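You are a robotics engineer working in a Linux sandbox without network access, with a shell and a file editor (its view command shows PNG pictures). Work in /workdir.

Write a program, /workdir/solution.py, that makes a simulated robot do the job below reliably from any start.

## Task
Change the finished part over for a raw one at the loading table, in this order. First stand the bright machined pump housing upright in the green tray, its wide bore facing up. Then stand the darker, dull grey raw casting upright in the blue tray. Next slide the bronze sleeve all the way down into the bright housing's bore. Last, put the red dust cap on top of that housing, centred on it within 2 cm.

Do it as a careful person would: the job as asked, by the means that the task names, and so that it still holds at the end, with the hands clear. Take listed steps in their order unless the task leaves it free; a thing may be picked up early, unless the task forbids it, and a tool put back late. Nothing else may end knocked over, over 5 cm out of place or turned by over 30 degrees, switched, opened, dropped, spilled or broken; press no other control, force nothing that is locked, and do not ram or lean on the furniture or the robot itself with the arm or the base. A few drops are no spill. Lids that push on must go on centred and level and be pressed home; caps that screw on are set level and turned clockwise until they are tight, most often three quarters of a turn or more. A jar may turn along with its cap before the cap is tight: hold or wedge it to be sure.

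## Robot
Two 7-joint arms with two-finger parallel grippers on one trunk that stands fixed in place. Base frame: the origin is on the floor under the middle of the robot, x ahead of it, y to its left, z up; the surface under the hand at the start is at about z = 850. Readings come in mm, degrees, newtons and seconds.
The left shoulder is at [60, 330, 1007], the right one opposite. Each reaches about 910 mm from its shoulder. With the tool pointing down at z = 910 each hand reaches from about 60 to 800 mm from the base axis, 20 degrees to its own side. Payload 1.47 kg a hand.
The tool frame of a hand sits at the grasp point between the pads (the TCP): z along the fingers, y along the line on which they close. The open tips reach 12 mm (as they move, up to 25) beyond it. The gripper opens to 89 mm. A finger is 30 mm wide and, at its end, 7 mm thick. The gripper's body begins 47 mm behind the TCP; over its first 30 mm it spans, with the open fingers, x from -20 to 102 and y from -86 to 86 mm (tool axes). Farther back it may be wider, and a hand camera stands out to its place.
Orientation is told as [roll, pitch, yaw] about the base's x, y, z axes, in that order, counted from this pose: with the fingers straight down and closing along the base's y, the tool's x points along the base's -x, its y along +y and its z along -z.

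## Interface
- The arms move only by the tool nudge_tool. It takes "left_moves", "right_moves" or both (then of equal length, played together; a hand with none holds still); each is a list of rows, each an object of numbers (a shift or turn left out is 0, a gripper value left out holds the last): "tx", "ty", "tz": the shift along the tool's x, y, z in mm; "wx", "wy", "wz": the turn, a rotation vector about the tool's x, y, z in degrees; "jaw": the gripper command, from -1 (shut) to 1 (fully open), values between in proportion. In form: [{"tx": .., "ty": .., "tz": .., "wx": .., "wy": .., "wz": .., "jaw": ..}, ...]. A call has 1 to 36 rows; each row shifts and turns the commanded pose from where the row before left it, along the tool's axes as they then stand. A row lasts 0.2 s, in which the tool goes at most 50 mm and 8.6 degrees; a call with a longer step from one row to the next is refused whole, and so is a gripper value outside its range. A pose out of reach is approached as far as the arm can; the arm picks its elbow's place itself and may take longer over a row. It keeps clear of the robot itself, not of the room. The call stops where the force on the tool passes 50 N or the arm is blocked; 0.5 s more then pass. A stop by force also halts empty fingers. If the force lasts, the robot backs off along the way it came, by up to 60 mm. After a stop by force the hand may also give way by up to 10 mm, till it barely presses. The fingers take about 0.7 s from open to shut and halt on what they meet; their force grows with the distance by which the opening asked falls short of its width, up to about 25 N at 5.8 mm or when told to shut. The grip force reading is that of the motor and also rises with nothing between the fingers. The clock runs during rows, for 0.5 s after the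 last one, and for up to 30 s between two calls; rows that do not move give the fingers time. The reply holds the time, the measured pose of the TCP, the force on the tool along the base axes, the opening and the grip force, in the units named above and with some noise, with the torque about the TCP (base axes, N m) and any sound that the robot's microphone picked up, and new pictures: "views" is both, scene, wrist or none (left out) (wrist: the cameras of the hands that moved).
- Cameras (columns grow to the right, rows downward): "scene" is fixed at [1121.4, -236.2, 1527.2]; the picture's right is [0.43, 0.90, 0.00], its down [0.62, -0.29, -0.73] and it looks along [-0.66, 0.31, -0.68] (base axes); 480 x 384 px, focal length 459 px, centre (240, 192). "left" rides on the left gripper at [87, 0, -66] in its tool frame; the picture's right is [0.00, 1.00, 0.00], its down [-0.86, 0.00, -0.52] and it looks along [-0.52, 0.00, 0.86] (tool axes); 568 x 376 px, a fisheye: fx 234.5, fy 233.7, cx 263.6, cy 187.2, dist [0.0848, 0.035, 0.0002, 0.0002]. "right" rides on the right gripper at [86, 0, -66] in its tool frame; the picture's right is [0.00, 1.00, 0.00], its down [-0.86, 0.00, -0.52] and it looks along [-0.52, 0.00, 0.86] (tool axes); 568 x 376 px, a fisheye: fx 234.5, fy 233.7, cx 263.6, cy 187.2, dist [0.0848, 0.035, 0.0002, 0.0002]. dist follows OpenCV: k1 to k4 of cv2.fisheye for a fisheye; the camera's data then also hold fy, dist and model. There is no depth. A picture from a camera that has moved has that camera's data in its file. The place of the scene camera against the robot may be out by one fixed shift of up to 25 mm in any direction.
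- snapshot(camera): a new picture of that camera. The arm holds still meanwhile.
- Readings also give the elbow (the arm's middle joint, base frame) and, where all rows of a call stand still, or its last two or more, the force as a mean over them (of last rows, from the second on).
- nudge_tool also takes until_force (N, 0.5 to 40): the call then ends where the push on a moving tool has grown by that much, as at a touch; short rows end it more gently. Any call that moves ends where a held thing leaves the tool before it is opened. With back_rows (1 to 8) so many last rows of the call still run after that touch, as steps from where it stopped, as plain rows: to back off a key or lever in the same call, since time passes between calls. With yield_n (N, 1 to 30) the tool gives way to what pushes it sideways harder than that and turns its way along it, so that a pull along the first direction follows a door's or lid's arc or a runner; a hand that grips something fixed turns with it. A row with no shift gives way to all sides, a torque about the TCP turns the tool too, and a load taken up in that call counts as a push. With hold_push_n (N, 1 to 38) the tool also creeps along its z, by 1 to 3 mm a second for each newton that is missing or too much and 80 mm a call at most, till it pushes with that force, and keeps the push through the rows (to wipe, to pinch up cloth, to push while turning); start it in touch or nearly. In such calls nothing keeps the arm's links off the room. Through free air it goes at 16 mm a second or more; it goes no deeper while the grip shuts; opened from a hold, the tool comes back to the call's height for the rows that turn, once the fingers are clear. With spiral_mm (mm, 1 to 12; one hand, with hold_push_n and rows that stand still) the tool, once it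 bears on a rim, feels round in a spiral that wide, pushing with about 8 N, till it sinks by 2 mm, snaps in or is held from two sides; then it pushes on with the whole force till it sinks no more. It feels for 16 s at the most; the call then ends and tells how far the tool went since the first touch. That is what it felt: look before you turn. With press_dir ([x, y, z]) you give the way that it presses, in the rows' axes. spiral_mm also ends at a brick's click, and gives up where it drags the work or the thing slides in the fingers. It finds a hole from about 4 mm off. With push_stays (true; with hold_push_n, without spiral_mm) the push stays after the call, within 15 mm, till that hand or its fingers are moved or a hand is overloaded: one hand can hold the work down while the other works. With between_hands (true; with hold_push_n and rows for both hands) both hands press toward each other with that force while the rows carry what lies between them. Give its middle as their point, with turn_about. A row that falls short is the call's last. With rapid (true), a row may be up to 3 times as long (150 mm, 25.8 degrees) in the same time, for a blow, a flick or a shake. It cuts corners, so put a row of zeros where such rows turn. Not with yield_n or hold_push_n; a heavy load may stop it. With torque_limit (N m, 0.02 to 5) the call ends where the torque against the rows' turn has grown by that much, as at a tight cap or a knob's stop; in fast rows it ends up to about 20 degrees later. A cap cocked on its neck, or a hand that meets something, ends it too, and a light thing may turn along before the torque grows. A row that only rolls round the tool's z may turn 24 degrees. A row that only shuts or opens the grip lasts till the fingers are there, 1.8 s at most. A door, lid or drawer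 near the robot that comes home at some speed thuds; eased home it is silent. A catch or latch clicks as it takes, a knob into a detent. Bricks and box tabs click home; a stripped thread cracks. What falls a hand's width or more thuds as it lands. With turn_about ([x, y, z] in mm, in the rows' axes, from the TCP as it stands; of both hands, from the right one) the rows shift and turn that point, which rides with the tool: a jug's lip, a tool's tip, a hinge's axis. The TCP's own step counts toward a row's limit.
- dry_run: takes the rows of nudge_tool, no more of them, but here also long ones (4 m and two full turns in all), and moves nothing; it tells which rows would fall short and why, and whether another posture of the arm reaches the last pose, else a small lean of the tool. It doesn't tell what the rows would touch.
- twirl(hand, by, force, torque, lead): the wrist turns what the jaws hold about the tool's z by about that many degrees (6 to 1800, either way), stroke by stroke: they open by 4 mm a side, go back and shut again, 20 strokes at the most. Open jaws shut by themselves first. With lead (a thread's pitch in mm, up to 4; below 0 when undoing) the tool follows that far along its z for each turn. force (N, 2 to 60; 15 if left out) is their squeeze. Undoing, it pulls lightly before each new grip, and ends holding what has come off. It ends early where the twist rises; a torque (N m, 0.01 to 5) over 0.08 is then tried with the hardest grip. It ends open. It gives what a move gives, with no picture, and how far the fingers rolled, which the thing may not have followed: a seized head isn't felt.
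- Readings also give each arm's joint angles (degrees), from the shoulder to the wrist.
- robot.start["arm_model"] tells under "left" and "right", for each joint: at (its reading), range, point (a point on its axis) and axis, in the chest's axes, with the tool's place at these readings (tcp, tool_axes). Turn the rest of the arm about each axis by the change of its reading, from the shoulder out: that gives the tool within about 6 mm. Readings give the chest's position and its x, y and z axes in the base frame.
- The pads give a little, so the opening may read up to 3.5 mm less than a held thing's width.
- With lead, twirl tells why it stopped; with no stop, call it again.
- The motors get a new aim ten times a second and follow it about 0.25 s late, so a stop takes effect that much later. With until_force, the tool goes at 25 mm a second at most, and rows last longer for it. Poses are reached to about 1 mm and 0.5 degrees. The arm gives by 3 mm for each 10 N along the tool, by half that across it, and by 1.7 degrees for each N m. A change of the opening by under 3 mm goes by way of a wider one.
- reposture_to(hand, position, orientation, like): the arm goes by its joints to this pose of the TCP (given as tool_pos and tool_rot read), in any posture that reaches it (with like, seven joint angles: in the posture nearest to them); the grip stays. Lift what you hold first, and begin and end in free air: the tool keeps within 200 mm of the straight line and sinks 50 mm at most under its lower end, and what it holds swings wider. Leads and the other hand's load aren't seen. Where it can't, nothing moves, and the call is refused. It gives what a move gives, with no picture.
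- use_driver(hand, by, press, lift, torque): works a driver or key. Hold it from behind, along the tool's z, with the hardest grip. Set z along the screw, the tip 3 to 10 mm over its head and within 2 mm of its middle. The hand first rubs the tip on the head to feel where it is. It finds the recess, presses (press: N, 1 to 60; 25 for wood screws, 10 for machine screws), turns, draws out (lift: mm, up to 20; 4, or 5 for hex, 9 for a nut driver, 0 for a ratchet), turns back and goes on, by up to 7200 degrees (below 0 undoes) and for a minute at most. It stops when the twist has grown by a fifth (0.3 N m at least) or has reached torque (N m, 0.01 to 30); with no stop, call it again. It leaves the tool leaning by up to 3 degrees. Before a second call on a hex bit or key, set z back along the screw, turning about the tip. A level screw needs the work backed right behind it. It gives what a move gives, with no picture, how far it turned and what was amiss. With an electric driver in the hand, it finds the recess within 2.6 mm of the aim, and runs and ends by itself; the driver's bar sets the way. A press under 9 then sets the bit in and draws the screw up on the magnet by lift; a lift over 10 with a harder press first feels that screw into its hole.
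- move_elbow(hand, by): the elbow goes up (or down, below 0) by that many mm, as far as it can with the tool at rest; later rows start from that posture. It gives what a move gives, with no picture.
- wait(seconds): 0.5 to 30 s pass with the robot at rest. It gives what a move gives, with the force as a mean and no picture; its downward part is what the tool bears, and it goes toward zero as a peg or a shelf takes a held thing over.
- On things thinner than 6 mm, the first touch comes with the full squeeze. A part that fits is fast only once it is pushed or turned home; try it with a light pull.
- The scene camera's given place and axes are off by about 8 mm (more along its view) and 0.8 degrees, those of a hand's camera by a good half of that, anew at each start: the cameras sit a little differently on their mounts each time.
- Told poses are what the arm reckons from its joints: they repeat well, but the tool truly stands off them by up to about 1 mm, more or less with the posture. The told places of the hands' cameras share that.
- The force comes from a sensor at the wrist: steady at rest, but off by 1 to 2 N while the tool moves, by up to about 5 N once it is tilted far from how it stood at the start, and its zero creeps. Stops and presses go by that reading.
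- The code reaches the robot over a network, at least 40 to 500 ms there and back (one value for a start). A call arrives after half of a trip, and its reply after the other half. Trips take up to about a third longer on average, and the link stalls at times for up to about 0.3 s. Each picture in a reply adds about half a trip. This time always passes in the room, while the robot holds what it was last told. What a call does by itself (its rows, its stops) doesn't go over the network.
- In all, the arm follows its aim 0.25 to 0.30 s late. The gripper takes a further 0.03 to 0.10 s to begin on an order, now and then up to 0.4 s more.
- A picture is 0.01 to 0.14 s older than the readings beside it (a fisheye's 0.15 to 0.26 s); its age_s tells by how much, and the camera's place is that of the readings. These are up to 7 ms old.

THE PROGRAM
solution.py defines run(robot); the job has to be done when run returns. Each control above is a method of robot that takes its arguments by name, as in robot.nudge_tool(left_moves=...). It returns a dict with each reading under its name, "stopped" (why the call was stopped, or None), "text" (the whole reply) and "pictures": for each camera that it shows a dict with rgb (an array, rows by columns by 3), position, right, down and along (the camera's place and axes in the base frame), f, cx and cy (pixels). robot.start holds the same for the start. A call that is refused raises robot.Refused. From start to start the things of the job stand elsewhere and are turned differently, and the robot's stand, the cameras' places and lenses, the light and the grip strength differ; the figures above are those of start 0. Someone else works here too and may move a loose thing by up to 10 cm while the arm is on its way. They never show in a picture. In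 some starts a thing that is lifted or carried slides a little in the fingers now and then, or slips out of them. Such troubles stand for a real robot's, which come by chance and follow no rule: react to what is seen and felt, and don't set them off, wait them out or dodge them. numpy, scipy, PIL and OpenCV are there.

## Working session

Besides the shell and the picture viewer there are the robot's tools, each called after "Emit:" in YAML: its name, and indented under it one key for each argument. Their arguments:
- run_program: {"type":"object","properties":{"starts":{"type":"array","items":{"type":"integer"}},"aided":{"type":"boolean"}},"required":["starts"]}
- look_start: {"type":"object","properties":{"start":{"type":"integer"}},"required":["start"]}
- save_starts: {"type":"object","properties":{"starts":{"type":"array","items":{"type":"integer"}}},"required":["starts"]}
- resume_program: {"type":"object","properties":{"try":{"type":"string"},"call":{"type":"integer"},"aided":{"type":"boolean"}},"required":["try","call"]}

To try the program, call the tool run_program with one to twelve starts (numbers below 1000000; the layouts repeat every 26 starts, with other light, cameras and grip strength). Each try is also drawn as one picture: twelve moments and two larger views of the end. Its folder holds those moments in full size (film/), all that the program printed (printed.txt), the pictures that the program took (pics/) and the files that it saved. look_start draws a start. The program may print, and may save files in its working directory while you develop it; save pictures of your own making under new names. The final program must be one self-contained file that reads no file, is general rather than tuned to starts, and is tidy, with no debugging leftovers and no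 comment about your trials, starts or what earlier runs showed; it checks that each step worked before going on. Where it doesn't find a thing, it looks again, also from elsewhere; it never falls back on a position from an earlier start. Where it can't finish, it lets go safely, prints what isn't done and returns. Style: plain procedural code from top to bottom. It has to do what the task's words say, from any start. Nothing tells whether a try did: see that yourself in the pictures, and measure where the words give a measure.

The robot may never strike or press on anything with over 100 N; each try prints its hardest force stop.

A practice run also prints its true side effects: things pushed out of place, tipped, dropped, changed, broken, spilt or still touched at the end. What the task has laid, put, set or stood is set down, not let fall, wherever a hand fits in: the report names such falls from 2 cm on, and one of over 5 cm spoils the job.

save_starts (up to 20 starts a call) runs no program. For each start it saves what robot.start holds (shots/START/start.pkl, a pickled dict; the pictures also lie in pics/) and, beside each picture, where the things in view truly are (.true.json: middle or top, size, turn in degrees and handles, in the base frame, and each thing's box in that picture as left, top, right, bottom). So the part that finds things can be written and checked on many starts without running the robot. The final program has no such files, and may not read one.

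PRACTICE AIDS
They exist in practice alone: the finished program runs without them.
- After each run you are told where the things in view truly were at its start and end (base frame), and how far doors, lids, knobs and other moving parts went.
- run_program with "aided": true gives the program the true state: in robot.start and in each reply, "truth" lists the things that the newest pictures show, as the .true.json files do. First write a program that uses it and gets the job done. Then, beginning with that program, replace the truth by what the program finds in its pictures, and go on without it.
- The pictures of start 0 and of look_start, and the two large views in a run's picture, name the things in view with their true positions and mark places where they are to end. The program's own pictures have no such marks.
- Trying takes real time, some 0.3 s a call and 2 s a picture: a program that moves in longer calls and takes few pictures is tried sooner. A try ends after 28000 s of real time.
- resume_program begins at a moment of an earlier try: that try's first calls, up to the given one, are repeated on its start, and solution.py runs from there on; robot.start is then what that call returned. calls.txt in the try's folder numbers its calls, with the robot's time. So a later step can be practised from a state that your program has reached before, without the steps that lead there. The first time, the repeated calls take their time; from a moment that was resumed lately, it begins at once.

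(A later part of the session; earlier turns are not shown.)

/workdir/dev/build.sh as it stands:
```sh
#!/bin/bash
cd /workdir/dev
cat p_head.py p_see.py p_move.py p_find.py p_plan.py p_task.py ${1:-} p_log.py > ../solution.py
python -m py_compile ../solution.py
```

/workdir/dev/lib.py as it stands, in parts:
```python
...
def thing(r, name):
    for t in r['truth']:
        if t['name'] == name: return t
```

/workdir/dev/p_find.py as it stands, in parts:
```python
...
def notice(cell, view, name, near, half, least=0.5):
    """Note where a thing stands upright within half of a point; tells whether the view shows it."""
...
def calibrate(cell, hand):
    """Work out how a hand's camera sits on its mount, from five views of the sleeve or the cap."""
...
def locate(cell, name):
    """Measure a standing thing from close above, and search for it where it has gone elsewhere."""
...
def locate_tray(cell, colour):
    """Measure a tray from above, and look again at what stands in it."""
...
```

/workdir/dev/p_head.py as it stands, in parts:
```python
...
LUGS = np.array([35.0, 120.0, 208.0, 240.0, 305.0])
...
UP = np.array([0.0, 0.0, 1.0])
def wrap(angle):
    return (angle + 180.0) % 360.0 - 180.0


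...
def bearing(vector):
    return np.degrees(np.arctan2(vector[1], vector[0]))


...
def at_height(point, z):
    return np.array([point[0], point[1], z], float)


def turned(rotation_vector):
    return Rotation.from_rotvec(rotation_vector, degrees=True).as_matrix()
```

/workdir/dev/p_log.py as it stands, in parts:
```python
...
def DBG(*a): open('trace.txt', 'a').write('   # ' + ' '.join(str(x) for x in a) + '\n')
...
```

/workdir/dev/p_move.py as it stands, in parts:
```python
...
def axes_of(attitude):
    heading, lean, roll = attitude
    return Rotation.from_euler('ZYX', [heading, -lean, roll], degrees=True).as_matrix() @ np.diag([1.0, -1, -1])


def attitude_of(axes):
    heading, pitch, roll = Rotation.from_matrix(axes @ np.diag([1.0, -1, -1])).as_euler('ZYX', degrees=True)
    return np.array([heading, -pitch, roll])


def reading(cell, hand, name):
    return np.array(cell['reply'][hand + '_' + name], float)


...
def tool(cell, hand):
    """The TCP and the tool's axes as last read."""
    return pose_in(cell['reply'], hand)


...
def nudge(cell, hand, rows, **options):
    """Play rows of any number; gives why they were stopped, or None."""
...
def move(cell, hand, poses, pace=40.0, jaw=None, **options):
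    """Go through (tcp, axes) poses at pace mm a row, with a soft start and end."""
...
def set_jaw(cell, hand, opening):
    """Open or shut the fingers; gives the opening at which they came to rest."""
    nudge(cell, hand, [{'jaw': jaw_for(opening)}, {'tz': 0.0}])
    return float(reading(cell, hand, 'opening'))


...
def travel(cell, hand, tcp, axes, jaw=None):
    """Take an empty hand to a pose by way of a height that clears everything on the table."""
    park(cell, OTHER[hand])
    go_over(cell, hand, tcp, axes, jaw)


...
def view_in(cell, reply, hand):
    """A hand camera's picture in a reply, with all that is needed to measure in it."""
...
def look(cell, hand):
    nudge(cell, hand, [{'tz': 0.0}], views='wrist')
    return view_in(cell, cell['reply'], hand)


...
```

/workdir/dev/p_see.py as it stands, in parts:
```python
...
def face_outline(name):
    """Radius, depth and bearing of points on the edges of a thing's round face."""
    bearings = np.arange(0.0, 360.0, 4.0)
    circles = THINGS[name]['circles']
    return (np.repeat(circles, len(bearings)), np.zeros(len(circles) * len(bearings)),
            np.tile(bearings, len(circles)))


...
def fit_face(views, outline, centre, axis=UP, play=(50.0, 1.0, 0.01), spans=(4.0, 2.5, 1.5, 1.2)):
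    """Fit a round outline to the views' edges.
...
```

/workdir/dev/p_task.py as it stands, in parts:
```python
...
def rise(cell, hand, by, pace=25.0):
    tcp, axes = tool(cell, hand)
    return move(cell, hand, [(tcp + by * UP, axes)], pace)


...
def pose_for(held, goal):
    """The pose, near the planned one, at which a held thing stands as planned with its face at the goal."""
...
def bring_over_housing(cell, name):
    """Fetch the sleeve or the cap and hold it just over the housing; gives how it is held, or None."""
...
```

```bash
cd /workdir/dev; grep -E '^   #|TRUE' ../runs/011_start0/trace.txt | cut -c1-220 | head -90; cat ../shots/0/pics/*right*.true.json 2>/dev/null | head -c 2500; ls ../shots/0 ../shots/0/pics
```

```text
      TRUE machined pump housing ([544.0, -71.0, 898.0], -90.0, 0)
      TRUE green parts tray ([630.0, 225.0, 854.0], -90.0, None)
      TRUE raw casting ([557.0, 294.0, 898.0], -90.0, 0)
      TRUE blue parts tray ([587.0, -110.0, 854.0], -90.0, None)
      TRUE bronze sleeve ([381.0, -125.0, 877.0], 87.0, 0)
      TRUE dust cap ([376.0, 195.0, 866.0], -178.0, 0)
   # notice housing score 0.76 share 0.81 [552.7 -74.3 943.2] [37.1 47.7]
   # notice casting score 0.75 share 0.82 [565.6 295.5 943.2] [34.  47.5]
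   # notice sleeve score 0.86 share 0.54 [ 385.2 -129.3  903.1] [32.5 36.9]
   # notice cap score 0.91 share 0.94 [380.5 194.  863.7] [44.]
   # mount right sleeve [-6.1 -0.2  2.9 -0.4 -0.1  0. ] 0.31
   # tray blue (array([ 588.5, -109.2,  854. ]), 179.9)
   # notice housing score 0.70 share 0.75 [548.  -69.4 942.2] [37.  47.6]
   # notice casting score 0.63 share 0.26 [546.7 -68.1 945.1] [34.2 47.5]
   # notice housing score 0.74 share 0.85 [547.8 -70.1 942.6] [37.2 47.5]
   # notice sleeve score 0.75 share 0.87 [ 381.9 -124.7  904.8] [32.5 37.3]
   # plan sleeve right cost 9 [ 381.9 -124.7  904.3] [140.  -0.   0.] [547.8 -70.1 996. ] [50. -0.  0.]
   # notice sleeve score 0.89 share 0.77 [ 382.  -124.4  904.5] [32.4 37.3]
      TRUE bronze sleeve ([381.0, -125.0, 892.0], 87.0, 0)
      TRUE bronze sleeve ([503.0, -124.0, 983.0], -3.0, 0)
   # notice housing score 0.61 share 0.81 [548.2 -69.8 942.3] [37.1 47.5]
   # in hand [0.6 0.  0.1]
   # === trial 0 0 8
   # notice housing score 0.62 share 0.81 [548.3 -69.7 942.3] [37.1 47.5]
   # dipped tcp(u,w,z) [ 2.9 -0.3 -0.7] att [ 0.  -0.2  8.2] F [-0.1  0.  -5.3] M [ 0.1 -0.2  0. ] stopped in row 11 (right hand): the force on the tool change
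   # wall tcp(u,w,z) [ 7.9 -0.  -1.7] att [ 0.2 -0.3  8.4] F [-5.3 -1.3 -0.4] M [ 0.1 -0.2  0.1] None
      TRUE machined pump housing ([546.0, -72.0, 898.0], -90.0, 0)
      TRUE bronze sleeve ([551.0, -73.0, 967.0], -2.0, 8)
   # straight tcp(u,w,z) [ 2.8  0.9 -2.7] att [0.1 0.  0.7] F [-3.5  1.7 -1.5] M [ 0.4  2.5 -0.6] None
      TRUE bronze sleeve ([550.0, -71.0, 966.0], -3.0, 2)
   # push tcp(u,w,z) [ 1.5  0.6 -3.6] att [ 0.1  0.  -0.9] F [-1.  -0.3  2.3] M [1.3 0.  0.2] None
      TRUE machined pump housing ([546.0, -73.0, 898.0], -90.0, 0)
      TRUE bronze sleeve ([549.0, -71.0, 965.0], -3.0, 2)
   # out tcp(u,w,z) [ 1.8  0.3 10.1] att [ 0.1  0.2 -1.2] F [-0.2  0.1 -5.4] M [-0.1 -0.3  0.1] None
      TRUE machined pump housing ([546.0, -74.0, 898.0], -90.0, 0)
      TRUE bronze sleeve ([550.0, -71.0, 978.0], -3.0, 2)
   # === trial 0 2 8
      TRUE bronze sleeve ([503.0, -124.0, 983.0], -3.0, 2)
   # notice housing score 0.61 share 0.83 [550.4 -72.4 942.2] [37.1 47.5]
   # dipped tcp(u,w,z) [2.7 2.1 3.2] att [-0.3 -0.1  8.1] F [-0.2 -0.3 -5.3] M [ 0.5 -0.4  0.1] stopped in row 7 (right hand): the force on the tool changed
   # wall tcp(u,w,z) [ 8.5  2.1 -1.4] att [-0.2 -0.2  8.3] F [-3.2 -2.1 -3.6] M [-0.3  0.9  0.1] None
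      TRUE machined pump housing ([549.0, -74.0, 898.0], -91.0, 0)
      TRUE bronze sleeve ([555.0, -74.0, 967.0], -3.0, 9)
   # straight tcp(u,w,z) [ 3.1  2.9 -2. ] att [-0.1  0.2  1.1] F [-3.7  1.8 -1.1] M [ 0.1  4.1 -0.4] None
      TRUE machined pump housing ([549.0, -74.0, 898.0], -90.0, 0)
      TRUE bronze sleeve ([553.0, -72.0, 967.0], -3.0, 4)
   # push tcp(u,w,z) [ 2.4  2.8 -1.9] att [-0.1  0.1  0. ] F [-0.9 -0.1  2.4] M [1.1 2.2 0. ] None
      TRUE blue parts tray ([588.0, -111.0, 854.0], -90.0, None)
   # out tcp(u,w,z) [2.7 3.5 4.3] att [-0.1 -0.2 -0.3] F [ -0.2  -0.4 -15.1] M [ 1.  -0.4  0.1] None
      TRUE machined pump housing ([551.0, -74.0, 904.0], -90.0, 0)
      TRUE bronze sleeve ([554.0, -72.0, 973.0], -3.0, 3)
   # === trial 0 -2 8
      TRUE machined pump housing ([504.0, -127.0, 915.0], -90.0, 3)
      TRUE bronze sleeve ([505.0, -127.0, 984.0], -3.0, 0)
   # dipped tcp(u,w,z) [ 2.9 -1.9  6. ] att [-0.1  0.4  8. ] F [-0.4 -0.2 -4.9] M [ 0.7 -0.5  0. ] stopped in row 5 (right hand): the force on the tool changed
   # wall tcp(u,w,z) [10.  -1.8  2.8] att [-0.   0.5  7.9] F [-0.7  1.3 -1.7] M [ 0.3 -1.1  0.2] None
      TRUE machined pump housing ([504.0, -125.0, 898.0], -90.0, 0)
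      TRUE blue parts tray ([587.0, -111.0, 854.0], -90.0, None)
      TRUE bronze sleeve ([552.0, -79.0, 969.0], -3.0, 12)
   # straight tcp(u,w,z) [ 4.  -1.3 -2.1] att [-0.2  0.1  0.1] F [-0.3  0.8 -0.8] M [ 1.   1.5 -0.4] None
      TRUE bronze sleeve ([550.0, -79.0, 964.0], -4.0, 16)
   # push tcp(u,w,z) [ 4.4  3.2 -6.6] att [-0.2  0.1  0.2] F [0.5 1.6 1.9] M [ 0.5  2.1 -0.6] None
      TRUE bronze sleeve ([552.0, -77.0, 960.0], -6.0, 24)
   # out tcp(u,w,z) [3.8 1.2 9.2] att [ 0.   0.8 -1. ] F [ 0.1 -0.2 -5.5] M [0.6 0.1 0. ] None
      TRUE machined pump housing ([504.0, -126.0, 898.0], -90.0, 0)
      TRUE bronze sleeve ([551.0, -78.0, 976.0], -6.0, 24)
   # === trial -2 0 8
      TRUE bronze sleeve ([503.0, -129.0, 981.0], -5.0, 20)
   # dipped tcp(u,w,z) [1.7 0.  0.2] att [-0.3  0.1  8.4] F [-0.5  0.4 -4.4] M [ 1.  -1.   0.1] stopped in row 12 (right hand): the force on the tool change
   # wall tcp(u,w,z) [ 9.6  0.5 -2.8] att [-0.2 -0.4  8. ] F [-0.2  0.7 -2. ] M [ 0.2 -1.   0.3] None
      TRUE bronze sleeve ([551.0, -79.0, 964.0], -4.0, 24)
   # straight tcp(u,w,z) [ 3.9  0.4 -5.7] att [-0.4 -0.3  0.5] F [ 1.6  2.1 -1.2] M [ 0.5  0.4 -0.4] None
      TRUE machined pump housing ([503.0, -126.0, 898.0], -89.0, 0)
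      TRUE bronze sleeve ([549.0, -79.0, 961.0], -6.0, 25)
   # push tcp(u,w,z) [ 4.7  2.7 -8.2] att [-0.5 -0.3  1.3] F [1.  1.9 1.7] M [-0.2  1.5 -0.4] None
      TRUE bronze sleeve ([551.0, -78.0, 959.0], -6.0, 28)
   # out tcp(u,w,z) [ 3.9 -0.2  9.2] att [ 0.  -0.1  0.8] F [-0.3 -0.3 -5.6] M [ 0.7 -0.4 -0.1] None
      TRUE machined pump housing ([503.0, -126.0, 898.0], -88.0, 0)
      TRUE bronze sleeve ([549.0, -80.0, 976.0], -6.0, 28)
   # === trial 2 1 8
      TRUE bronze sleeve ([503.0, -130.0, 981.0], -5.0, 21)
   # dipped tcp(u,w,z) [ 4.3  1.3 -1.6] att [ 0.1 -0.2  8.1] F [-0.6  0.2 -5.4] M [ 0.6 -0.8  0. ] stopped in row 12 (right hand): the force on the tool change
   # wall tcp(u,w,z) [12.3  1.2 -5. ] att [ 0.1 -0.3  7.9] F [-0.3  0.5 -2.1] M [ 0.2 -1.3  0.2] None
      TRUE bronze sleeve ([554.0, -81.0, 962.0], -4.0, 25)
   # straight tcp(u,w,z) [ 5.8  1.9 -7.2] att [-0.4 -0.1  0.5] F [-0.3  3.  -0.7] M [ 0.7  1.6 -1. ] None
      TRUE bronze sleeve ([551.0, -79.0, 960.0], -7.0, 28)
   # push tcp(u,w,z) [  5.6   5.9 -12.8] att [-0.4 -0.2  0.6] F [-0.2  3.4  0.4] M [-0.   1.6 -1.1] None
      TRUE bronze sleeve ([553.0, -77.0, 955.0], -9.0, 37)
   # out tcp(u,w,z) [5.7 1.8 9.9] att [ 0.3  0.2 -0.7] F [-0.2 -0.1 -5.9] M [ 0.7 -0.3  0. ] None
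      TRUE bronze sleeve ([551.0, -81.0, 978.0], -9.0, 37)
{"time_s": 0.0, "things": [{"name": "machined pump housing", "centre": [544.0, -71.0, 898.0], "size": [127.0, 127.0, 88.0], "yaw": -90.0, "tilt": 0, "foot_top_z": [854.0, 942.0], "box": [248, 169, 318, 234]}, {"name": "green parts tray", "top": [630.0, 225.0, 854.0], "size": [284.0, 270.0], "yaw": -90.0}, {"name": "raw casting", "centre": [557.0, 294.0, 898.0], "size": [127.0, 127.0, 88.0], "yaw": -90.0, "tilt": 0, "foot_top_z": [854.0, 942.0], "box": [414, 175, 476, 235]}, {"name": "blue parts tray", "top": [587.0, -110.0, 854.0], "size": [284.0, 270.0], "yaw": -90.0}, {"name": "bronze sleeve", "centre": [381.0, -125.0, 877.0], "size": [74.0, 74.0, 54.0], "yaw": 87.0, "tilt": 0, "foot_top_z": [850.0, 904.0], "box": [225, 85, 274, 137]}, {"name": "No 1 housing's bore", "top": [547.0, -70.0, 888.0], "size": [74.0, 74.0], "yaw": -96.0}, {"name": "dust cap", "centre": [376.0, 195.0, 866.0], "size": [88.0, 88.0, 32.0], "yaw": -178.0, "tilt": 0, "foot_top_z": [850.0, 882.0], "box": [399, 86, 445, 138]}, {"name": "sponge", "centre": [430.0, 400.0, 866.0], "corners": [[460.0, 355.0, 854.0], [460.0, 445.0, 855.0], [400.0, 445.0, 879.0], [400.0, 356.0, 879.0]], "top_z": 882.0, "box": [465, 127, 515, 164]}, {"name": "parts tray", "centre": [587.0, -110.0, 867.0], "size": [300.0, 285.0, 35.0], "yaw": -90.0, "tilt": 0, "foot_top_z": [850.0, 885.0], "box": [178, 142, 344, 258]}, {"name": "parts tray", "centre": [630.0, 225.0, 867.0], "size": [300.0, 285.0, 35.0], "yaw": -90.0, "tilt": 0, "foot_top_z": [850.0, 885.0], "box": [332, 163, 476, 269]}, {"name": "left table drawer", "centre": [482.0, 190.0, 726.0], "handles": [[308.0, 190.0, 745.0]], "moves": "slides", "axis": [-1.0, 0.0, 0.0], "now": 0.0, "shut_open": [0.0, 320.0],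 "box": [358, 63, 430, 88]}]}../shots/0:
pics
start.pkl

../shots/0/pics:
000_left.json
000_left.png
000_left.true.json
000_right.json
000_right.png
000_right.true.json
000_scene.json
000_scene.png
000_scene.true.json
```

```bash
cd /workdir/dev; cat > x_steps.py <<'EOF'


def run(robot):
    cell = dict(robot=robot, reply=robot.start, mount={}, things={}, trays={})
    calibrate(cell, 'right')
    locate(cell, 'sleeve')
    hand = 'right'
    c = cell['things']['sleeve']['centre']
    axes = axes_of([40, 0, 0])
    travel(cell, hand, c + 60 * UP, axes, jaw=89)
    p0, a0 = tool(cell, hand)
    np.set_printoptions(precision=2)
    def log(tag):
        p, a = tool(cell, hand)
        DBG(tag, a0.T @ (p - p0), Rotation.from_matrix(a0.T @ a).as_rotvec(degrees=True), reading(cell, hand, 'contact_force'), reading(cell, hand, 'opening'))
    for k in range(3):
        nudge(cell, hand, [{'tz': 0.0}]); log('zero')
    for key in ('tx', 'ty'):
        for s in (0.25, -0.25):
            for k in range(7):
                nudge(cell, hand, [{key: s}]); log('%s %.2f' % (key, s))
    for k in range(4):
        nudge(cell, hand, [{'tz': 2.0}]); log('tz 2')
    for k in range(3):
        nudge(cell, hand, [{'tz': 2.0}], until_force=3.0); log('tz 2 uf')
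    move(cell, hand, [(c - 14 * UP, axes)], pace=8)
    for k in range(13):
        set_jaw(cell, hand, 0)
        o = []
        for j in range(3):
            nudge(cell, hand, [{'tz': 0.0}]); o.append(float(reading(cell, hand, 'opening')))
        look(cell, hand)
        DBG('heading', attitude_of(tool(cell, hand)[1])[0], o, reading(cell, hand, 'finger_force'))
        set_jaw(cell, hand, 82)
        nudge(cell, hand, [{'wz': -2.5}])
    rise(cell, hand, 80)
    DBG('shut', set_jaw(cell, hand, 0))
EOF
./build.sh x_steps.py
```

```text
(no output)
```

Emit:
run_program:
  starts: [0]
  aided: true

```text
start 0: the program ran to its end; ended at 222 s after 148 calls; force stops 0; side effects: none; picture: runs/012_start0/film.png
truly, at the start (base frame, mm): machined pump housing middle [544.0, -71.0, 898.0], turned -90.0 degrees; green parts tray top [630.0, 225.0, 854.0], turned -90.0 degrees; raw casting middle [557.0, 294.0, 898.0], turned -90.0 degrees; blue parts tray top [587.0, -110.0, 854.0], turned -90.0 degrees; bronze sleeve middle [381.0, -125.0, 877.0], turned 87.0 degrees; No 1 housing's bore top [547.0, -70.0, 888.0], turned -96.0 degrees; dust cap middle [376.0, 195.0, 866.0], turned -178.0 degrees; sponge middle [430.0, 400.0, 866.0]; parts tray middle [587.0, -110.0, 867.0], turned -90.0 degrees; parts tray middle [630.0, 225.0, 867.0], turned -90.0 degrees; left table drawer middle [482.0, 190.0, 726.0], slid to 0.0 (shut 0.0, open 320.0)
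truly, at the end (base frame, mm): machined pump housing middle [544.0, -71.0, 898.0], turned -90.0 degrees; green parts tray top [630.0, 225.0, 854.0], turned -90.0 degrees; raw casting middle [557.0, 294.0, 898.0], turned -90.0 degrees; blue parts tray top [587.0, -110.0, 854.0], turned -90.0 degrees; bronze sleeve middle [381.0, -125.0, 877.0], turned 87.0 degrees; No 1 housing's bore top [547.0, -70.0, 888.0], turned -96.0 degrees; dust cap middle [376.0, 195.0, 866.0], turned -178.0 degrees; parts tray middle [587.0, -110.0, 867.0], turned -90.0 degrees; chip brush middle [450.0, 550.0, 859.0], turned -90.0 degrees; sponge middle [430.0, 400.0, 866.0]; hex key middle [650.0, -385.0, 852.0], turned -78.0 degrees; left table drawer middle [482.0, 190.0, 726.0], slid to 0.0 (shut 0.0, open 320.0); right table drawer middle [482.0, -460.0, 726.0], slid to 0.0 (shut 0.0, open 320.0); parts tray middle [630.0, 225.0, 867.0], turned -90.0 degrees
truly, parts that move: left table drawer slides from 0 (shut) to 320 (open) mm: 0 at the start, 0 to 0 on the way, 0 at the end; right table drawer slides from 0 (shut) to 320 (open) mm: 0 at the start, 0 to 0 on the way, 0 at the end
```

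```bash
cd /workdir/dev; grep -E '^   #|TRUE bronze' ../runs/012_start0/trace.txt | cut -c1-160 | tail -n +7
```

```text
   # notice sleeve score 0.78 share 0.87 [ 381.9 -124.6  905.2] [32.5 37.3]
   # zero [-0.14  0.01 -0.3 ] [ 0.   0.1 -0. ] [ 0.1  0.  -0.1] 88.9
   # zero [-0.14  0.01 -0.3 ] [ 0.   0.1 -0. ] [-0.1  0.1 -0.3] 88.9
   # zero [-0.14  0.01 -0.3 ] [ 0.   0.1 -0. ] [-0.1  0.2 -0.1] 88.9
   # tx 0.25 [-0.14  0.01 -0.3 ] [ 0.   0.1 -0. ] [ 0.1  0.  -0.2] 88.9
   # tx 0.25 [-0.14  0.01 -0.3 ] [ 0.   0.1 -0. ] [-0.1  0.2 -0.1] 88.9
   # tx 0.25 [-0.14  0.01 -0.3 ] [ 0.   0.1 -0. ] [-0.1  0.1 -0.3] 88.9
   # tx 0.25 [ 1.05 -0.16 -0.2 ] [ 0.   0.1 -0. ] [-0.4 -0.2 -0.4] 88.9
   # tx 0.25 [ 1.05 -0.16 -0.2 ] [ 0.   0.1 -0. ] [-0.1  0.1 -0.4] 88.9
   # tx 0.25 [ 1.05 -0.16 -0.2 ] [ 0.   0.1 -0. ] [-0.2  0.  -0.2] 88.9
   # tx 0.25 [ 1.05 -0.16 -0.2 ] [ 0.   0.1 -0. ] [-0.3  0.1 -0.2] 88.9
   # tx -0.25 [ 1.05 -0.16 -0.2 ] [ 0.   0.1 -0. ] [-0.2  0.1  0. ] 88.9
   # tx -0.25 [ 1.05 -0.16 -0.2 ] [ 0.   0.1 -0. ] [-0.1 -0.2 -0.1] 88.9
   # tx -0.25 [ 1.05 -0.16 -0.2 ] [ 0.   0.1 -0. ] [ 0.1  0.  -0.5] 88.9
   # tx -0.25 [ 1.05 -0.16 -0.2 ] [ 0.   0.1 -0. ] [-0.4  0.1 -0.4] 88.9
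   # tx -0.25 [-0.19  0.23 -0.1 ] [ 0.   0.1 -0. ] [-0.3 -0.2 -0.3] 88.9
   # tx -0.25 [-0.13  0.15 -0.1 ] [ 0.   0.1 -0. ] [-0.3 -0.2 -0.1] 88.9
   # tx -0.25 [-0.13  0.15 -0.1 ] [ 0.   0.1 -0. ] [-0.5  0.1 -0.2] 88.9
   # ty 0.25 [-0.13  0.15 -0.1 ] [ 0.   0.1 -0. ] [-0.3  0.  -0.1] 88.9
   # ty 0.25 [-0.13  0.15 -0.1 ] [ 0.   0.1 -0. ] [-0.4  0.1 -0.2] 88.9
   # ty 0.25 [-0.13  0.15 -0.1 ] [ 0.   0.1 -0. ] [-0.5  0.1 -0.1] 88.9
   # ty 0.25 [-0.13  0.15 -0.1 ] [ 0.   0.1 -0. ] [-0.2  0.1 -0.3] 88.9
   # ty 0.25 [ 0.31  1.18 -0.4 ] [ 0.   0.1 -0. ] [-0.2  0.1 -0.5] 88.9
   # ty 0.25 [ 0.3   1.04 -0.4 ] [ 0.   0.1 -0. ] [-0.3  0.2 -0.3] 88.9
   # ty 0.25 [-0.65  1.55 -0.3 ] [ 0.   0.1 -0. ] [-0.3  0.1 -0.1] 88.9
   # ty -0.25 [-0.58  1.47 -0.3 ] [ 0.   0.1 -0. ] [-0.5  0.2 -0.2] 88.9
   # ty -0.25 [-0.58  1.47 -0.3 ] [ 0.   0.1 -0. ] [-0.4 -0.1 -0.3] 88.9
   # ty -0.25 [-0.58  1.47 -0.3 ] [ 0.   0.1 -0. ] [-0.4  0.2 -0.3] 88.9
   # ty -0.25 [ 0.09  0.2  -0.3 ] [ 0.   0.1 -0. ] [-0.4  0.2 -0.3] 88.9
   # ty -0.25 [ 0.02  0.28 -0.3 ] [ 0.   0.1 -0. ] [-0.3  0.2 -0.1] 88.9
   # ty -0.25 [ 0.02  0.28 -0.2 ] [ 0.   0.1 -0. ] [-0.4 -0.1 -0.2] 88.9
   # ty -0.25 [ 0.02  0.28 -0.3 ] [ 0.   0.1 -0. ] [-0.2 -0.1  0. ] 88.9
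   # tz 2 [-0.04  0.36  1.7 ] [ 0.   0.1 -0. ] [-0.3 -0.1 -0.4] 88.9
   # tz 2 [-0.12  0.3   3.8 ] [0. 0. 0.] [-0.4 -0.1 -0.2] 88.9
   # tz 2 [-0.03  0.51  5.7 ] [0. 0. 0.] [-0.3 -0.1 -0.1] 88.9
   # tz 2 [-0.12  0.31  7.6 ] [ 0.   0.1 -0. ] [-0.3 -0.1 -0.4] 88.9
   # tz 2 uf [-0.04  0.38  9.7 ] [ 0.   0.1 -0. ] [-0.5 -0.3  0. ] 88.9
   # tz 2 uf [ 0.04  0.44 11.9 ] [0. 0. 0.] [-0.4  0.2 -0.4] 88.9
   # tz 2 uf [-0.25  0.47 13.8 ] [0. 0. 0.] [-0.4 -0.1 -0.2] 88.9
   # heading 40.10000000000001 [74.2, 74.2, 74.2] 25.2
   # heading 42.30000000000002 [74.2, 74.2, 74.2] 25.0
   # heading 44.90000000000001 [74.2, 74.2, 74.2] 25.3
   # heading 47.30000000000001 [74.2, 74.2, 74.2] 25.2
   # heading 49.80000000000001 [74.2, 74.2, 74.2] 25.0
   # heading 52.30000000000002 [74.2, 74.2, 74.2] 24.6
   # heading 54.9 [74.2, 74.2, 74.2] 25.4
   # heading 57.500000000000014 [74.2, 74.2, 74.2] 25.2
   # heading 59.90000000000001 [74.2, 74.2, 74.2] 24.7
   # heading 62.29999999999999 [74.2, 74.2, 74.2] 24.8
   # heading 64.79999999999998 [74.2, 74.2, 74.2] 24.9
   # heading 67.30000000000001 [74.2, 74.2, 74.2] 24.6
   # heading 70.2 [74.2, 74.2, 74.2] 24.6
   # shut 0.0
```

```bash
cd /workdir/dev; cat > x_peck.py <<'EOF'

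def measure_held(cell, held, view): return True

_grips_on = grips_on
def grips_on(cell, name, hand):
    return [(c, t - 15 * UP, a, u) for c, t, a, u in _grips_on(cell, name, hand) if c == 0]


def differential(cell, hand, v, held):
    tcp, axes = tool(cell, hand); h = bearing(axes[:, 0]); thing = cell['things']['housing']
    b = h + np.arange(-100, 100.1, 2.0); b = b[np.abs(wrap(b[:, None] - LUGS - thing['turn'])).min(1) > 9]
    H = fit_face([v], (np.full(len(b), 47.6), np.zeros(len(b)), b), thing['centre'], play=(50, 0.01, 0.01))
    b = h + np.arange(-56, 56.1, 2.0)
    S = fit_face([v], (np.full(len(b), 36.9), np.zeros(len(b)), b), at_height(tcp + axes @ held['centre'], 942), play=(50, 0.01, 0.01))
    DBG('H', H['centre'], H['radii'], H['share'], 'S', S['centre'], S['radii'], S['share'], 'S-tcp', axes.T @ (S['centre'] - tcp))
    return at_height(H['centre'] - S['centre'], 0)


def run(robot):
    cell = dict(robot=robot, reply=robot.start, mount={}, things={}, trays={})
    calibrate(cell, 'right')
    locate_tray(cell, 'blue'); locate(cell, 'housing')
    held = bring_over_housing(cell, 'sleeve')
    np.set_printoptions(precision=2)
    held['centre'][1] = 0
    hand = held['hand']
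    tcp, axes = pose_for(held, cell['things']['housing']['centre'] + 54 * UP)
    axes = axes_of([bearing(axes[:, 0]), 0, 0])
    move(cell, hand, [(tcp + 8 * UP + 3.5 * axes[:, 0], axes)], pace=15)
    nudge(cell, hand, [{'tz': 0.0}] * 4)
    f0, m0 = reading(cell, hand, 'contact_force'), reading(cell, hand, 'moment')
    def log(tag):
        p, a = tool(cell, hand)
        DBG(tag, 'tcp', axes.T @ (p - tcp), 'rot', Rotation.from_matrix(axes.T @ a).as_rotvec(degrees=True), 'F', axes.T @ (reading(cell, hand, 'contact_force') - f0), 'M', axes.T @ (reading(cell, hand, 'moment') - m0), (cell['reply']['stopped'] or '')[:30])
        return axes.T @ (p - tcp), (axes.T @ (reading(cell, hand, 'contact_force') - f0))
    nudge(cell, hand, [{'tz': 1.0}] * 12, until_force=1.5); log('touch')
    nudge(cell, hand, [{'tz': -3.0}, {'tz': 3.6}, {'tz': 0.0}, {'tz': 0.0}, {'tz': 0.0}]); p, f = log('bear')
    shift = differential(cell, hand, look(cell, hand), held)
    p, f = log('looked')
    tcp = tool(cell, hand)[0] + shift
    DBG('shift', axes.T @ shift)
    here = -axes.T @ shift
    pts = [(0, 0)] + [(r * np.cos(a), r * np.sin(a)) for r, n in ((0.25, 6), (0.5, 12), (0.75, 18)) for a in np.arange(n) * 2 * np.pi / n]
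    for x, y in pts:
        nudge(cell, hand, [{'tz': -3.0}, {'tz': -3.0, 'tx': x - here[0], 'ty': y - here[1]}, {'tz': 3.0}, {'tz': 3.5}, {'tz': 0.0}, {'tz': 0.0}, {'tz': 0.0}])
        here = (x, y)
        p, f = log('peck %.2f %.2f' % (x, y))
        if f[2] > -1.2:
            for k in range(4):
                nudge(cell, hand, [{'tz': 2.5}, {'tz': 0.0}, {'tz': 0.0}, {'tz': 0.0}]); p, f = log('   on')
                if f[2] < -5: break
            look(cell, hand)
            nudge(cell, hand, [{'tz': -2.5}] * (k + 1))
        nudge(cell, hand, [{'tz': -0.5}])
    look(cell, hand)
EOF
./build.sh x_peck.py
```

```text
(no output)
```

Emit:
run_program:
  starts: [0]
  aided: true

```text
start 0: the program ran to its end; ended at 232 s after 120 calls; force stops 0; side effects: sleeve is still touched; picture: runs/013_start0/film.png
truly, at the start (base frame, mm): machined pump housing middle [544.0, -71.0, 898.0], turned -90.0 degrees; green parts tray top [630.0, 225.0, 854.0], turned -90.0 degrees; raw casting middle [557.0, 294.0, 898.0], turned -90.0 degrees; blue parts tray top [587.0, -110.0, 854.0], turned -90.0 degrees; bronze sleeve middle [381.0, -125.0, 877.0], turned 87.0 degrees; No 1 housing's bore top [547.0, -70.0, 888.0], turned -96.0 degrees; dust cap middle [376.0, 195.0, 866.0], turned -178.0 degrees; sponge middle [430.0, 400.0, 866.0]; parts tray middle [587.0, -110.0, 867.0], turned -90.0 degrees; parts tray middle [630.0, 225.0, 867.0], turned -90.0 degrees; left table drawer middle [482.0, 190.0, 726.0], slid to 0.0 (shut 0.0, open 320.0)
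truly, at the end (base frame, mm): machined pump housing middle [544.0, -71.0, 898.0], turned -90.0 degrees; green parts tray top [630.0, 225.0, 854.0], turned -90.0 degrees; raw casting middle [557.0, 294.0, 898.0], turned -90.0 degrees; blue parts tray top [587.0, -110.0, 854.0], turned -90.0 degrees; bronze sleeve middle [547.0, -69.0, 969.0], turned -18.0 degrees; dust cap middle [376.0, 195.0, 866.0], turned -178.0 degrees; parts tray middle [587.0, -110.0, 867.0], turned -90.0 degrees; chip brush middle [450.0, 550.0, 859.0], turned -90.0 degrees; parts tray middle [630.0, 225.0, 867.0], turned -90.0 degrees; sponge middle [430.0, 400.0, 866.0]; hex key middle [650.0, -385.0, 852.0], turned -78.0 degrees; left table drawer middle [482.0, 190.0, 726.0], slid to 0.0 (shut 0.0, open 320.0)
truly, parts that move: left table drawer slides from 0 (shut) to 320 (open) mm: 0 at the start, 0 to 0 on the way, 0 at the end; right table drawer slides from 0 (shut) to 320 (open) mm: 0 at the start, 0 to 0 on the way, 0 at the end
```

```bash
cd /workdir/dev; grep -E '^   #|TRUE bronze|TRUE mach' ../runs/013_start0/trace.txt | cut -c1-190 | tail -n +13
```

```text
   # plan sleeve right cost 9 [ 382.1 -124.5  889.3] [140.  -0.   0.] [548.  -69.8 996. ] [35. -0.  0.]
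   # notice sleeve score 0.89 share 0.80 [ 381.6 -124.5  904.3] [32.4 37.3]
      TRUE bronze sleeve ([381.0, -126.0, 892.0], 87.0, 0)
      TRUE bronze sleeve ([489.0, -110.0, 982.0], -17.0, 0)
   # notice housing score 0.62 share 0.83 [548.2 -69.7 942.6] [37.2 47.5]
   # touch tcp [ 3.78  0.71 -0.5 ] rot [ 0.1 -0.  -0. ] F [ 0.36  0.01 -0.2 ] M [ 0.01 -0.04  0.  ] stopped in row 10 (right hand)
   # bear tcp [ 3.95  0.83 -0.4 ] rot [0.2 0.  0.1] F [ 0.52  0.12 -0.8 ] M [ 0.03 -0.04  0.01] 
      TRUE bronze sleeve ([551.0, -69.0, 969.0], -18.0, 0)
   # H [547.51 -70.26 942.  ] [47.75] 0.9710144927536232 S [551.82 -68.43 942.  ] [36.97] 0.9649122807017544 S-tcp [-0.61  0.36 39.6 ]
   # looked tcp [ 3.95  0.83 -0.4 ] rot [0.2 0.  0.1] F [ 0.55  0.26 -1.  ] M [ 0.04 -0.04  0.01] 
   # shift [-4.58 -0.98  0.  ]
   # peck 0.00 0.00 tcp [-0.41 -0.44 -0.4 ] rot [-0.1  0.2  0.5] F [ 0.39  0.15 -2.5 ] M [ 0.09 -0.11  0.  ] 
   # peck 0.25 0.00 tcp [ 0.12 -0.68 -0.3 ] rot [-0.   0.2  0.5] F [ 0.49  0.34 -3.7 ] M [ 0.17 -0.11 -0.02] 
   # peck 0.13 0.22 tcp [ 0.01 -0.52 -0.2 ] rot [-0.1  0.2  0.5] F [ 0.47  0.2  -1.8 ] M [ 0.1  -0.07 -0.01] 
   # peck -0.12 0.22 tcp [-0.11 -0.35  0.  ] rot [-0.   0.3  0.5] F [ 0.75  0.16 -2.9 ] M [ 0.09 -0.01  0.02] 
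   # peck -0.25 0.00 tcp [-0.47 -0.36  0.1 ] rot [-0.   0.2  0.5] F [ 0.26  0.67 -2.7 ] M [ 0.15 -0.06  0.  ] 
   # peck -0.13 -0.22 tcp [-0.1  -0.71  0.1 ] rot [-0.1  0.3  0.5] F [ 0.44  0.07 -1.6 ] M [0.1  0.01 0.01] 
   # peck 0.13 -0.22 tcp [-0.27 -0.47  0.2 ] rot [-0.1  0.2  0.5] F [ 0.63  0.32 -1.8 ] M [ 0.11 -0.08  0.01] 
   # peck 0.50 0.00 tcp [ 0.54 -0.75  0.  ] rot [-0.1  0.3  0.5] F [ 0.32  0.59 -2.  ] M [ 0.11 -0.03 -0.01] 
   # peck 0.43 0.25 tcp [ 0.4  -0.73  0.1 ] rot [-0.   0.3  0.5] F [ 0.93  0.41 -2.7 ] M [ 0.15 -0.03  0.  ] 
   # peck 0.25 0.43 tcp [ 0.08 -0.1   0.2 ] rot [-0.1  0.2  0.5] F [-0.25 -0.17 -2.1 ] M [ 0.07 -0.06 -0.01] 
   # peck 0.00 0.50 tcp [-0.2   0.31  0.2 ] rot [-0.2  0.2  0.5] F [ 0.44  0.07 -1.5 ] M [ 0.03 -0.03  0.  ] 
   # peck -0.25 0.43 tcp [0.05 0.12 0.2 ] rot [-0.2  0.2  0.5] F [ 0.75  0.16 -0.9 ] M [ 0.03 -0.04  0.  ] 
   #    on tcp [0.11 0.04 0.2 ] rot [-0.3  0.3  0.5] F [-1.05 -0.25 -7.6 ] M [-0.02 -0.13  0.02] 
      TRUE bronze sleeve ([547.0, -71.0, 969.0], -18.0, 0)
   # peck -0.43 0.25 tcp [-0.2  -0.05  0.2 ] rot [-0.2  0.3  0.5] F [ 0.85  0.35 -2.  ] M [ 0.07 -0.03  0.01] 
   # peck -0.50 0.00 tcp [-0.8  -0.23  0.2 ] rot [-0.1  0.3  0.6] F [ 0.84  0.71 -2.9 ] M [ 0.09 -0.02  0.02] 
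   # peck -0.43 -0.25 tcp [-0.65 -0.61  0.1 ] rot [-0.1  0.3  0.5] F [ 0.35  0.37 -2.1 ] M [0.14 0.   0.01] 
   # peck -0.25 -0.43 tcp [-0.6 -0.7  0.2] rot [-0.1  0.3  0.5] F [-0.2   0.47 -1.7 ] M [ 0.13 -0.01 -0.02] 
   # peck -0.00 -0.50 tcp [ 0.02 -0.88  0.3 ] rot [-0.1  0.2  0.5] F [ 0.48 -0.16 -1.6 ] M [ 0.02 -0.1  -0.01] 
   # peck 0.25 -0.43 tcp [ 0.12 -0.68  0.3 ] rot [-0.2  0.2  0.5] F [ 0.19  0.25 -1.2 ] M [ 0.05 -0.02  0.  ] 
   # peck 0.43 -0.25 tcp [ 0.18 -0.76  0.3 ] rot [-0.2  0.2  0.5] F [-0.81  0.29 -2.5 ] M [ 0.01 -0.03 -0.01] 
   # peck 0.75 0.00 tcp [ 0.66 -0.06  0.1 ] rot [-0.2  0.2  0.5] F [-0.08 -0.06 -1.7 ] M [ 0.   -0.02  0.  ] 
   # peck 0.70 0.26 tcp [0.55 0.11 0.2 ] rot [-0.2  0.3  0.5] F [ 0.79  0.43 -2.  ] M [ 0.07 -0.08  0.02] 
   # peck 0.57 0.48 tcp [0.19 0.1  0.2 ] rot [-0.2  0.2  0.5] F [ 0.05  0.28 -1.6 ] M [ 0.06 -0.05  0.01] 
   # peck 0.38 0.65 tcp [0.13 0.18 0.2 ] rot [-0.2  0.2  0.5] F [ 0.44  0.07 -1.7 ] M [ 0.03 -0.05  0.  ] 
   # peck 0.13 0.74 tcp [0.35 0.57 0.3 ] rot [-0.2  0.2  0.5] F [ 0.41  0.29 -1.2 ] M [ 0.04 -0.04 -0.01] 
   # peck -0.13 0.74 tcp [0.23 0.74 0.3 ] rot [-0.2  0.2  0.5] F [ 0.88  0.49 -0.5 ] M [ 0.08 -0.06  0.01] 
   #    on tcp [0.37 0.71 0.3 ] rot [-0.3  0.3  0.5] F [ 0.13  0.34 -6.6 ] M [ 0.04 -0.11  0.01] 
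   # peck -0.37 0.65 tcp [0.17 0.82 0.3 ] rot [-0.2  0.2  0.5] F [ 0.61  0.18 -1.  ] M [ 0.02 -0.07  0.  ] 
   #    on tcp [0.04 0.48 0.4 ] rot [-0.4  0.3  0.5] F [ 1.51  2.03 -7.2 ] M [-0.04 -0.1   0.  ] 
   # peck -0.57 0.48 tcp [-0.04  0.43  0.3 ] rot [-0.2  0.2  0.5] F [ 0.77  0.3  -2.2 ] M [ 0.03 -0.06  0.01] 
   # peck -0.70 0.26 tcp [-0.42 -0.08  0.3 ] rot [-0.2  0.2  0.5] F [ 0.49  0.34 -1.4 ] M [ 0.08 -0.06  0.01] 
   # peck -0.75 0.00 tcp [-0.7  -0.03  0.4 ] rot [-0.2  0.2  0.5] F [ 0.2  -0.11 -1.9 ] M [-0.   -0.06  0.01] 
   # peck -0.70 -0.26 tcp [-0.29 -0.61  0.  ] rot [-0.1  0.3  0.5] F [ 0.39  0.15 -1.3 ] M [ 0.05 -0.07  0.01] 
   # peck -0.57 -0.48 tcp [-0.29 -0.61  0.1 ] rot [-0.1  0.3  0.5] F [ 0.47  0.2  -2.5 ] M [ 0.11 -0.02  0.02] 
   # peck -0.38 -0.65 tcp [-0.01 -1.02  0.1 ] rot [-0.1  0.2  0.5] F [ 0.58  0.04 -1.7 ] M [ 0.1  -0.05  0.  ] 
   # peck -0.13 -0.74 tcp [ 0.16 -0.9   0.1 ] rot [-0.1  0.2  0.5] F [ 0.47  0.2  -1.7 ] M [ 0.08 -0.09  0.  ] 
   # peck 0.13 -0.74 tcp [ 0.1  -0.82  0.2 ] rot [-0.2  0.2  0.5] F [ 0.75  0.16 -1.8 ] M [ 0.04 -0.08  0.01] 
   # peck 0.37 -0.65 tcp [ 0.19 -1.12  0.5 ] rot [-0.2  0.2  0.5] F [ 0.  0. -2.] M [ 0.02 -0.05  0.  ] 
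   # peck 0.57 -0.48 tcp [ 0.57 -0.61  0.3 ] rot [-0.2  0.2  0.5] F [ 0.08  0.06 -1.7 ] M [ 0.04 -0.08  0.  ] 
   # peck 0.70 -0.26 tcp [ 0.79 -0.58  0.4 ] rot [-0.2  0.2  0.5] F [ 0.75  0.16 -2.  ] M [ 0.06 -0.08  0.01] 
      TRUE bronze sleeve ([547.0, -69.0, 969.0], -18.0, 0)
```

```bash
cd /workdir/dev; cat > x_ins.py <<'EOF'

def measure_held(cell, held, view): return True

DEEP = 12
_grips_on = grips_on
def grips_on(cell, name, hand):
    return [(c, t - DEEP * UP, a, u) for c, t, a, u in _grips_on(cell, name, hand) if c == 0]


def differential(cell, hand, v, held):
    tcp, axes = tool(cell, hand); h = bearing(axes[:, 0]); thing = cell['things']['housing']
    b = h + np.arange(-100, 100.1, 2.0); b = b[np.abs(wrap(b[:, None] - LUGS - thing['turn'])).min(1) > 9]
    H = fit_face([v], (np.full(len(b), 47.6), np.zeros(len(b)), b), thing['centre'], play=(50, 0.01, 0.01))
    b = h + np.arange(-56, 56.1, 2.0)
    S = fit_face([v], (np.full(len(b), 36.9), np.zeros(len(b)), b), at_height(tcp + axes @ held['centre'], 942), play=(50, 0.01, 0.01))
    T = fit_face([v], face_outline('sleeve'), tcp + axes @ held['centre'], play=(3, 0.5, 0.01))
    DBG('H', H['centre'][:2], H['radii'], '%.2f' % H['share'], 'S-tcp', axes.T @ (S['centre'] - tcp), S['radii'], '%.2f' % S['share'], 'T-tcp', axes.T @ (T['centre'] - tcp), '%.2f' % T['share'])
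    return H['centre'], axes.T @ (S['centre'] - tcp)


def run(robot):
    cell = dict(robot=robot, reply=robot.start, mount={}, things={}, trays={})
    calibrate(cell, 'right')
    locate_tray(cell, 'blue'); locate(cell, 'housing')
    held = bring_over_housing(cell, 'sleeve')
    np.set_printoptions(precision=2)
    held['centre'][1] = 0
    hand = held['hand']
    axes = axes_of([bearing(tool(cell, hand)[1][:, 0]), 0, 0])
    still = [{'tz': 0.0}] * 3
    for tilt, delta, over in TRIALS:
        DBG('=== trial', tilt, delta, over)
        tcp = cell['things']['housing']['centre'] + 54 * UP - axes @ held['centre']
        move(cell, hand, [(tcp + 14 * UP - 70 * axes[:, 0], axes)])
        notice(cell, look(cell, hand), 'housing', cell['things']['housing']['centre'], 30.0, 0.2)
        tcp = cell['things']['housing']['centre'] + 54 * UP - axes @ held['centre']
        move(cell, hand, [(tcp + 14 * UP + 4 * axes[:, 0], axes), (tcp + 5 * UP + 4 * axes[:, 0], axes)], pace=15)
        nudge(cell, hand, still)
        f0, m0 = reading(cell, hand, 'contact_force'), reading(cell, hand, 'moment')
        bore, foot = cell['things']['housing']['centre'], held['centre'] + [0, 0, 54]
        def log(tag):
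            p, a = tool(cell, hand)
            f = axes.T @ (reading(cell, hand, 'contact_force') - f0); m = axes.T @ (reading(cell, hand, 'moment') - m0)
            DBG('%-8s' % tag, 'foot', axes.T @ (p + a @ foot - bore), 'rot', Rotation.from_matrix(axes.T @ a).as_rotvec(degrees=True), 'F', np.round(f, 1), 'Mfoot', m - np.cross(foot, f) / 1000, (cell['reply']['stopped'] or '')[:30])
            return axes.T @ (p + a @ foot - bore), f
        nudge(cell, hand, [{'tz': 1.0}] * 12, until_force=1.5)
        nudge(cell, hand, still, hold_push_n=2.5, views='wrist'); log('bear')
        bore, foot = differential(cell, hand, view_in(cell, cell['reply'], hand), held)
        a = axes @ turned([tilt, 0, 0])
        low = axes[:, 1] * np.sign(-a[2, 1])
        rise(cell, hand, 4)
        move(cell, hand, [(bore - a @ foot - delta * low + (37 * np.radians(abs(tilt)) + 4) * UP, a)], pace=3); log('hover')
        move(cell, hand, [(bore - a @ foot - delta * low + 1.0 * UP, a)], pace=2.5); log('dip')
        step = dict(zip(('tx', 'ty', 'tz'), map(float, a.T @ low * (delta + over) / 4)))
        nudge(cell, hand, still + [step] * 4 + still, hold_push_n=2.5); log('wall')
        nudge(cell, hand, [{'wx': -tilt / 8}] * 8 + still, hold_push_n=4.0, turn_about=list(map(float, foot))); p, f = log('straight')
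        for push in (6.0, 10.0):
            if p[2] < 12:
                nudge(cell, hand, still * 2, hold_push_n=push); p, f = log('push %.0f' % push)
        look(cell, hand)
        if p[2] > 0.5:
            nudge(cell, hand, [{'tz': -2.5}] * int(p[2] / 2.5 + 2) + still); log('out')
        rise(cell, hand, 8)


TRIALS = ((6, 2, 0.8), (4, 1.5, 0.8), (-6, 2, 0.8), (-4, 1.5, 0.8))
EOF
./build.sh x_ins.py
```

```text
(no output)
```

Emit:
run_program:
  starts: [0]
  aided: true

```text
start 0: the program ran to its end; ended at 196 s after 88 calls; force stops 0; side effects: sleeve is still touched; picture: runs/014_start0/film.png
truly, at the start (base frame, mm): machined pump housing middle [544.0, -71.0, 898.0], turned -90.0 degrees; green parts tray top [630.0, 225.0, 854.0], turned -90.0 degrees; raw casting middle [557.0, 294.0, 898.0], turned -90.0 degrees; blue parts tray top [587.0, -110.0, 854.0], turned -90.0 degrees; bronze sleeve middle [381.0, -125.0, 877.0], turned 87.0 degrees; No 1 housing's bore top [547.0, -70.0, 888.0], turned -96.0 degrees; dust cap middle [376.0, 195.0, 866.0], turned -178.0 degrees; sponge middle [430.0, 400.0, 866.0]; parts tray middle [587.0, -110.0, 867.0], turned -90.0 degrees; parts tray middle [630.0, 225.0, 867.0], turned -90.0 degrees; left table drawer middle [482.0, 190.0, 726.0], slid to 0.0 (shut 0.0, open 320.0)
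truly, at the end (base frame, mm): machined pump housing middle [542.0, -74.0, 898.0], turned -90.0 degrees; green parts tray top [630.0, 225.0, 854.0], turned -90.0 degrees; raw casting middle [557.0, 294.0, 898.0], turned -90.0 degrees; blue parts tray top [587.0, -110.0, 854.0], turned -90.0 degrees; bronze sleeve middle [544.0, -74.0, 969.0], turned -18.0 degrees; dust cap middle [376.0, 195.0, 866.0], turned -178.0 degrees; parts tray middle [587.0, -110.0, 867.0], turned -90.0 degrees; chip brush middle [450.0, 550.0, 859.0], turned -90.0 degrees; sponge middle [430.0, 400.0, 866.0]; parts tray middle [630.0, 225.0, 867.0], turned -90.0 degrees; hex key middle [650.0, -385.0, 852.0], turned -78.0 degrees; left table drawer middle [482.0, 190.0, 726.0], slid to 0.0 (shut 0.0, open 320.0)
truly, parts that move: left table drawer slides from 0 (shut) to 320 (open) mm: 0 at the start, 0 to 0 on the way, 0 at the end; right table drawer slides from 0 (shut) to 320 (open) mm: 0 at the start, 0 to 0 on the way, 0 at the end
```

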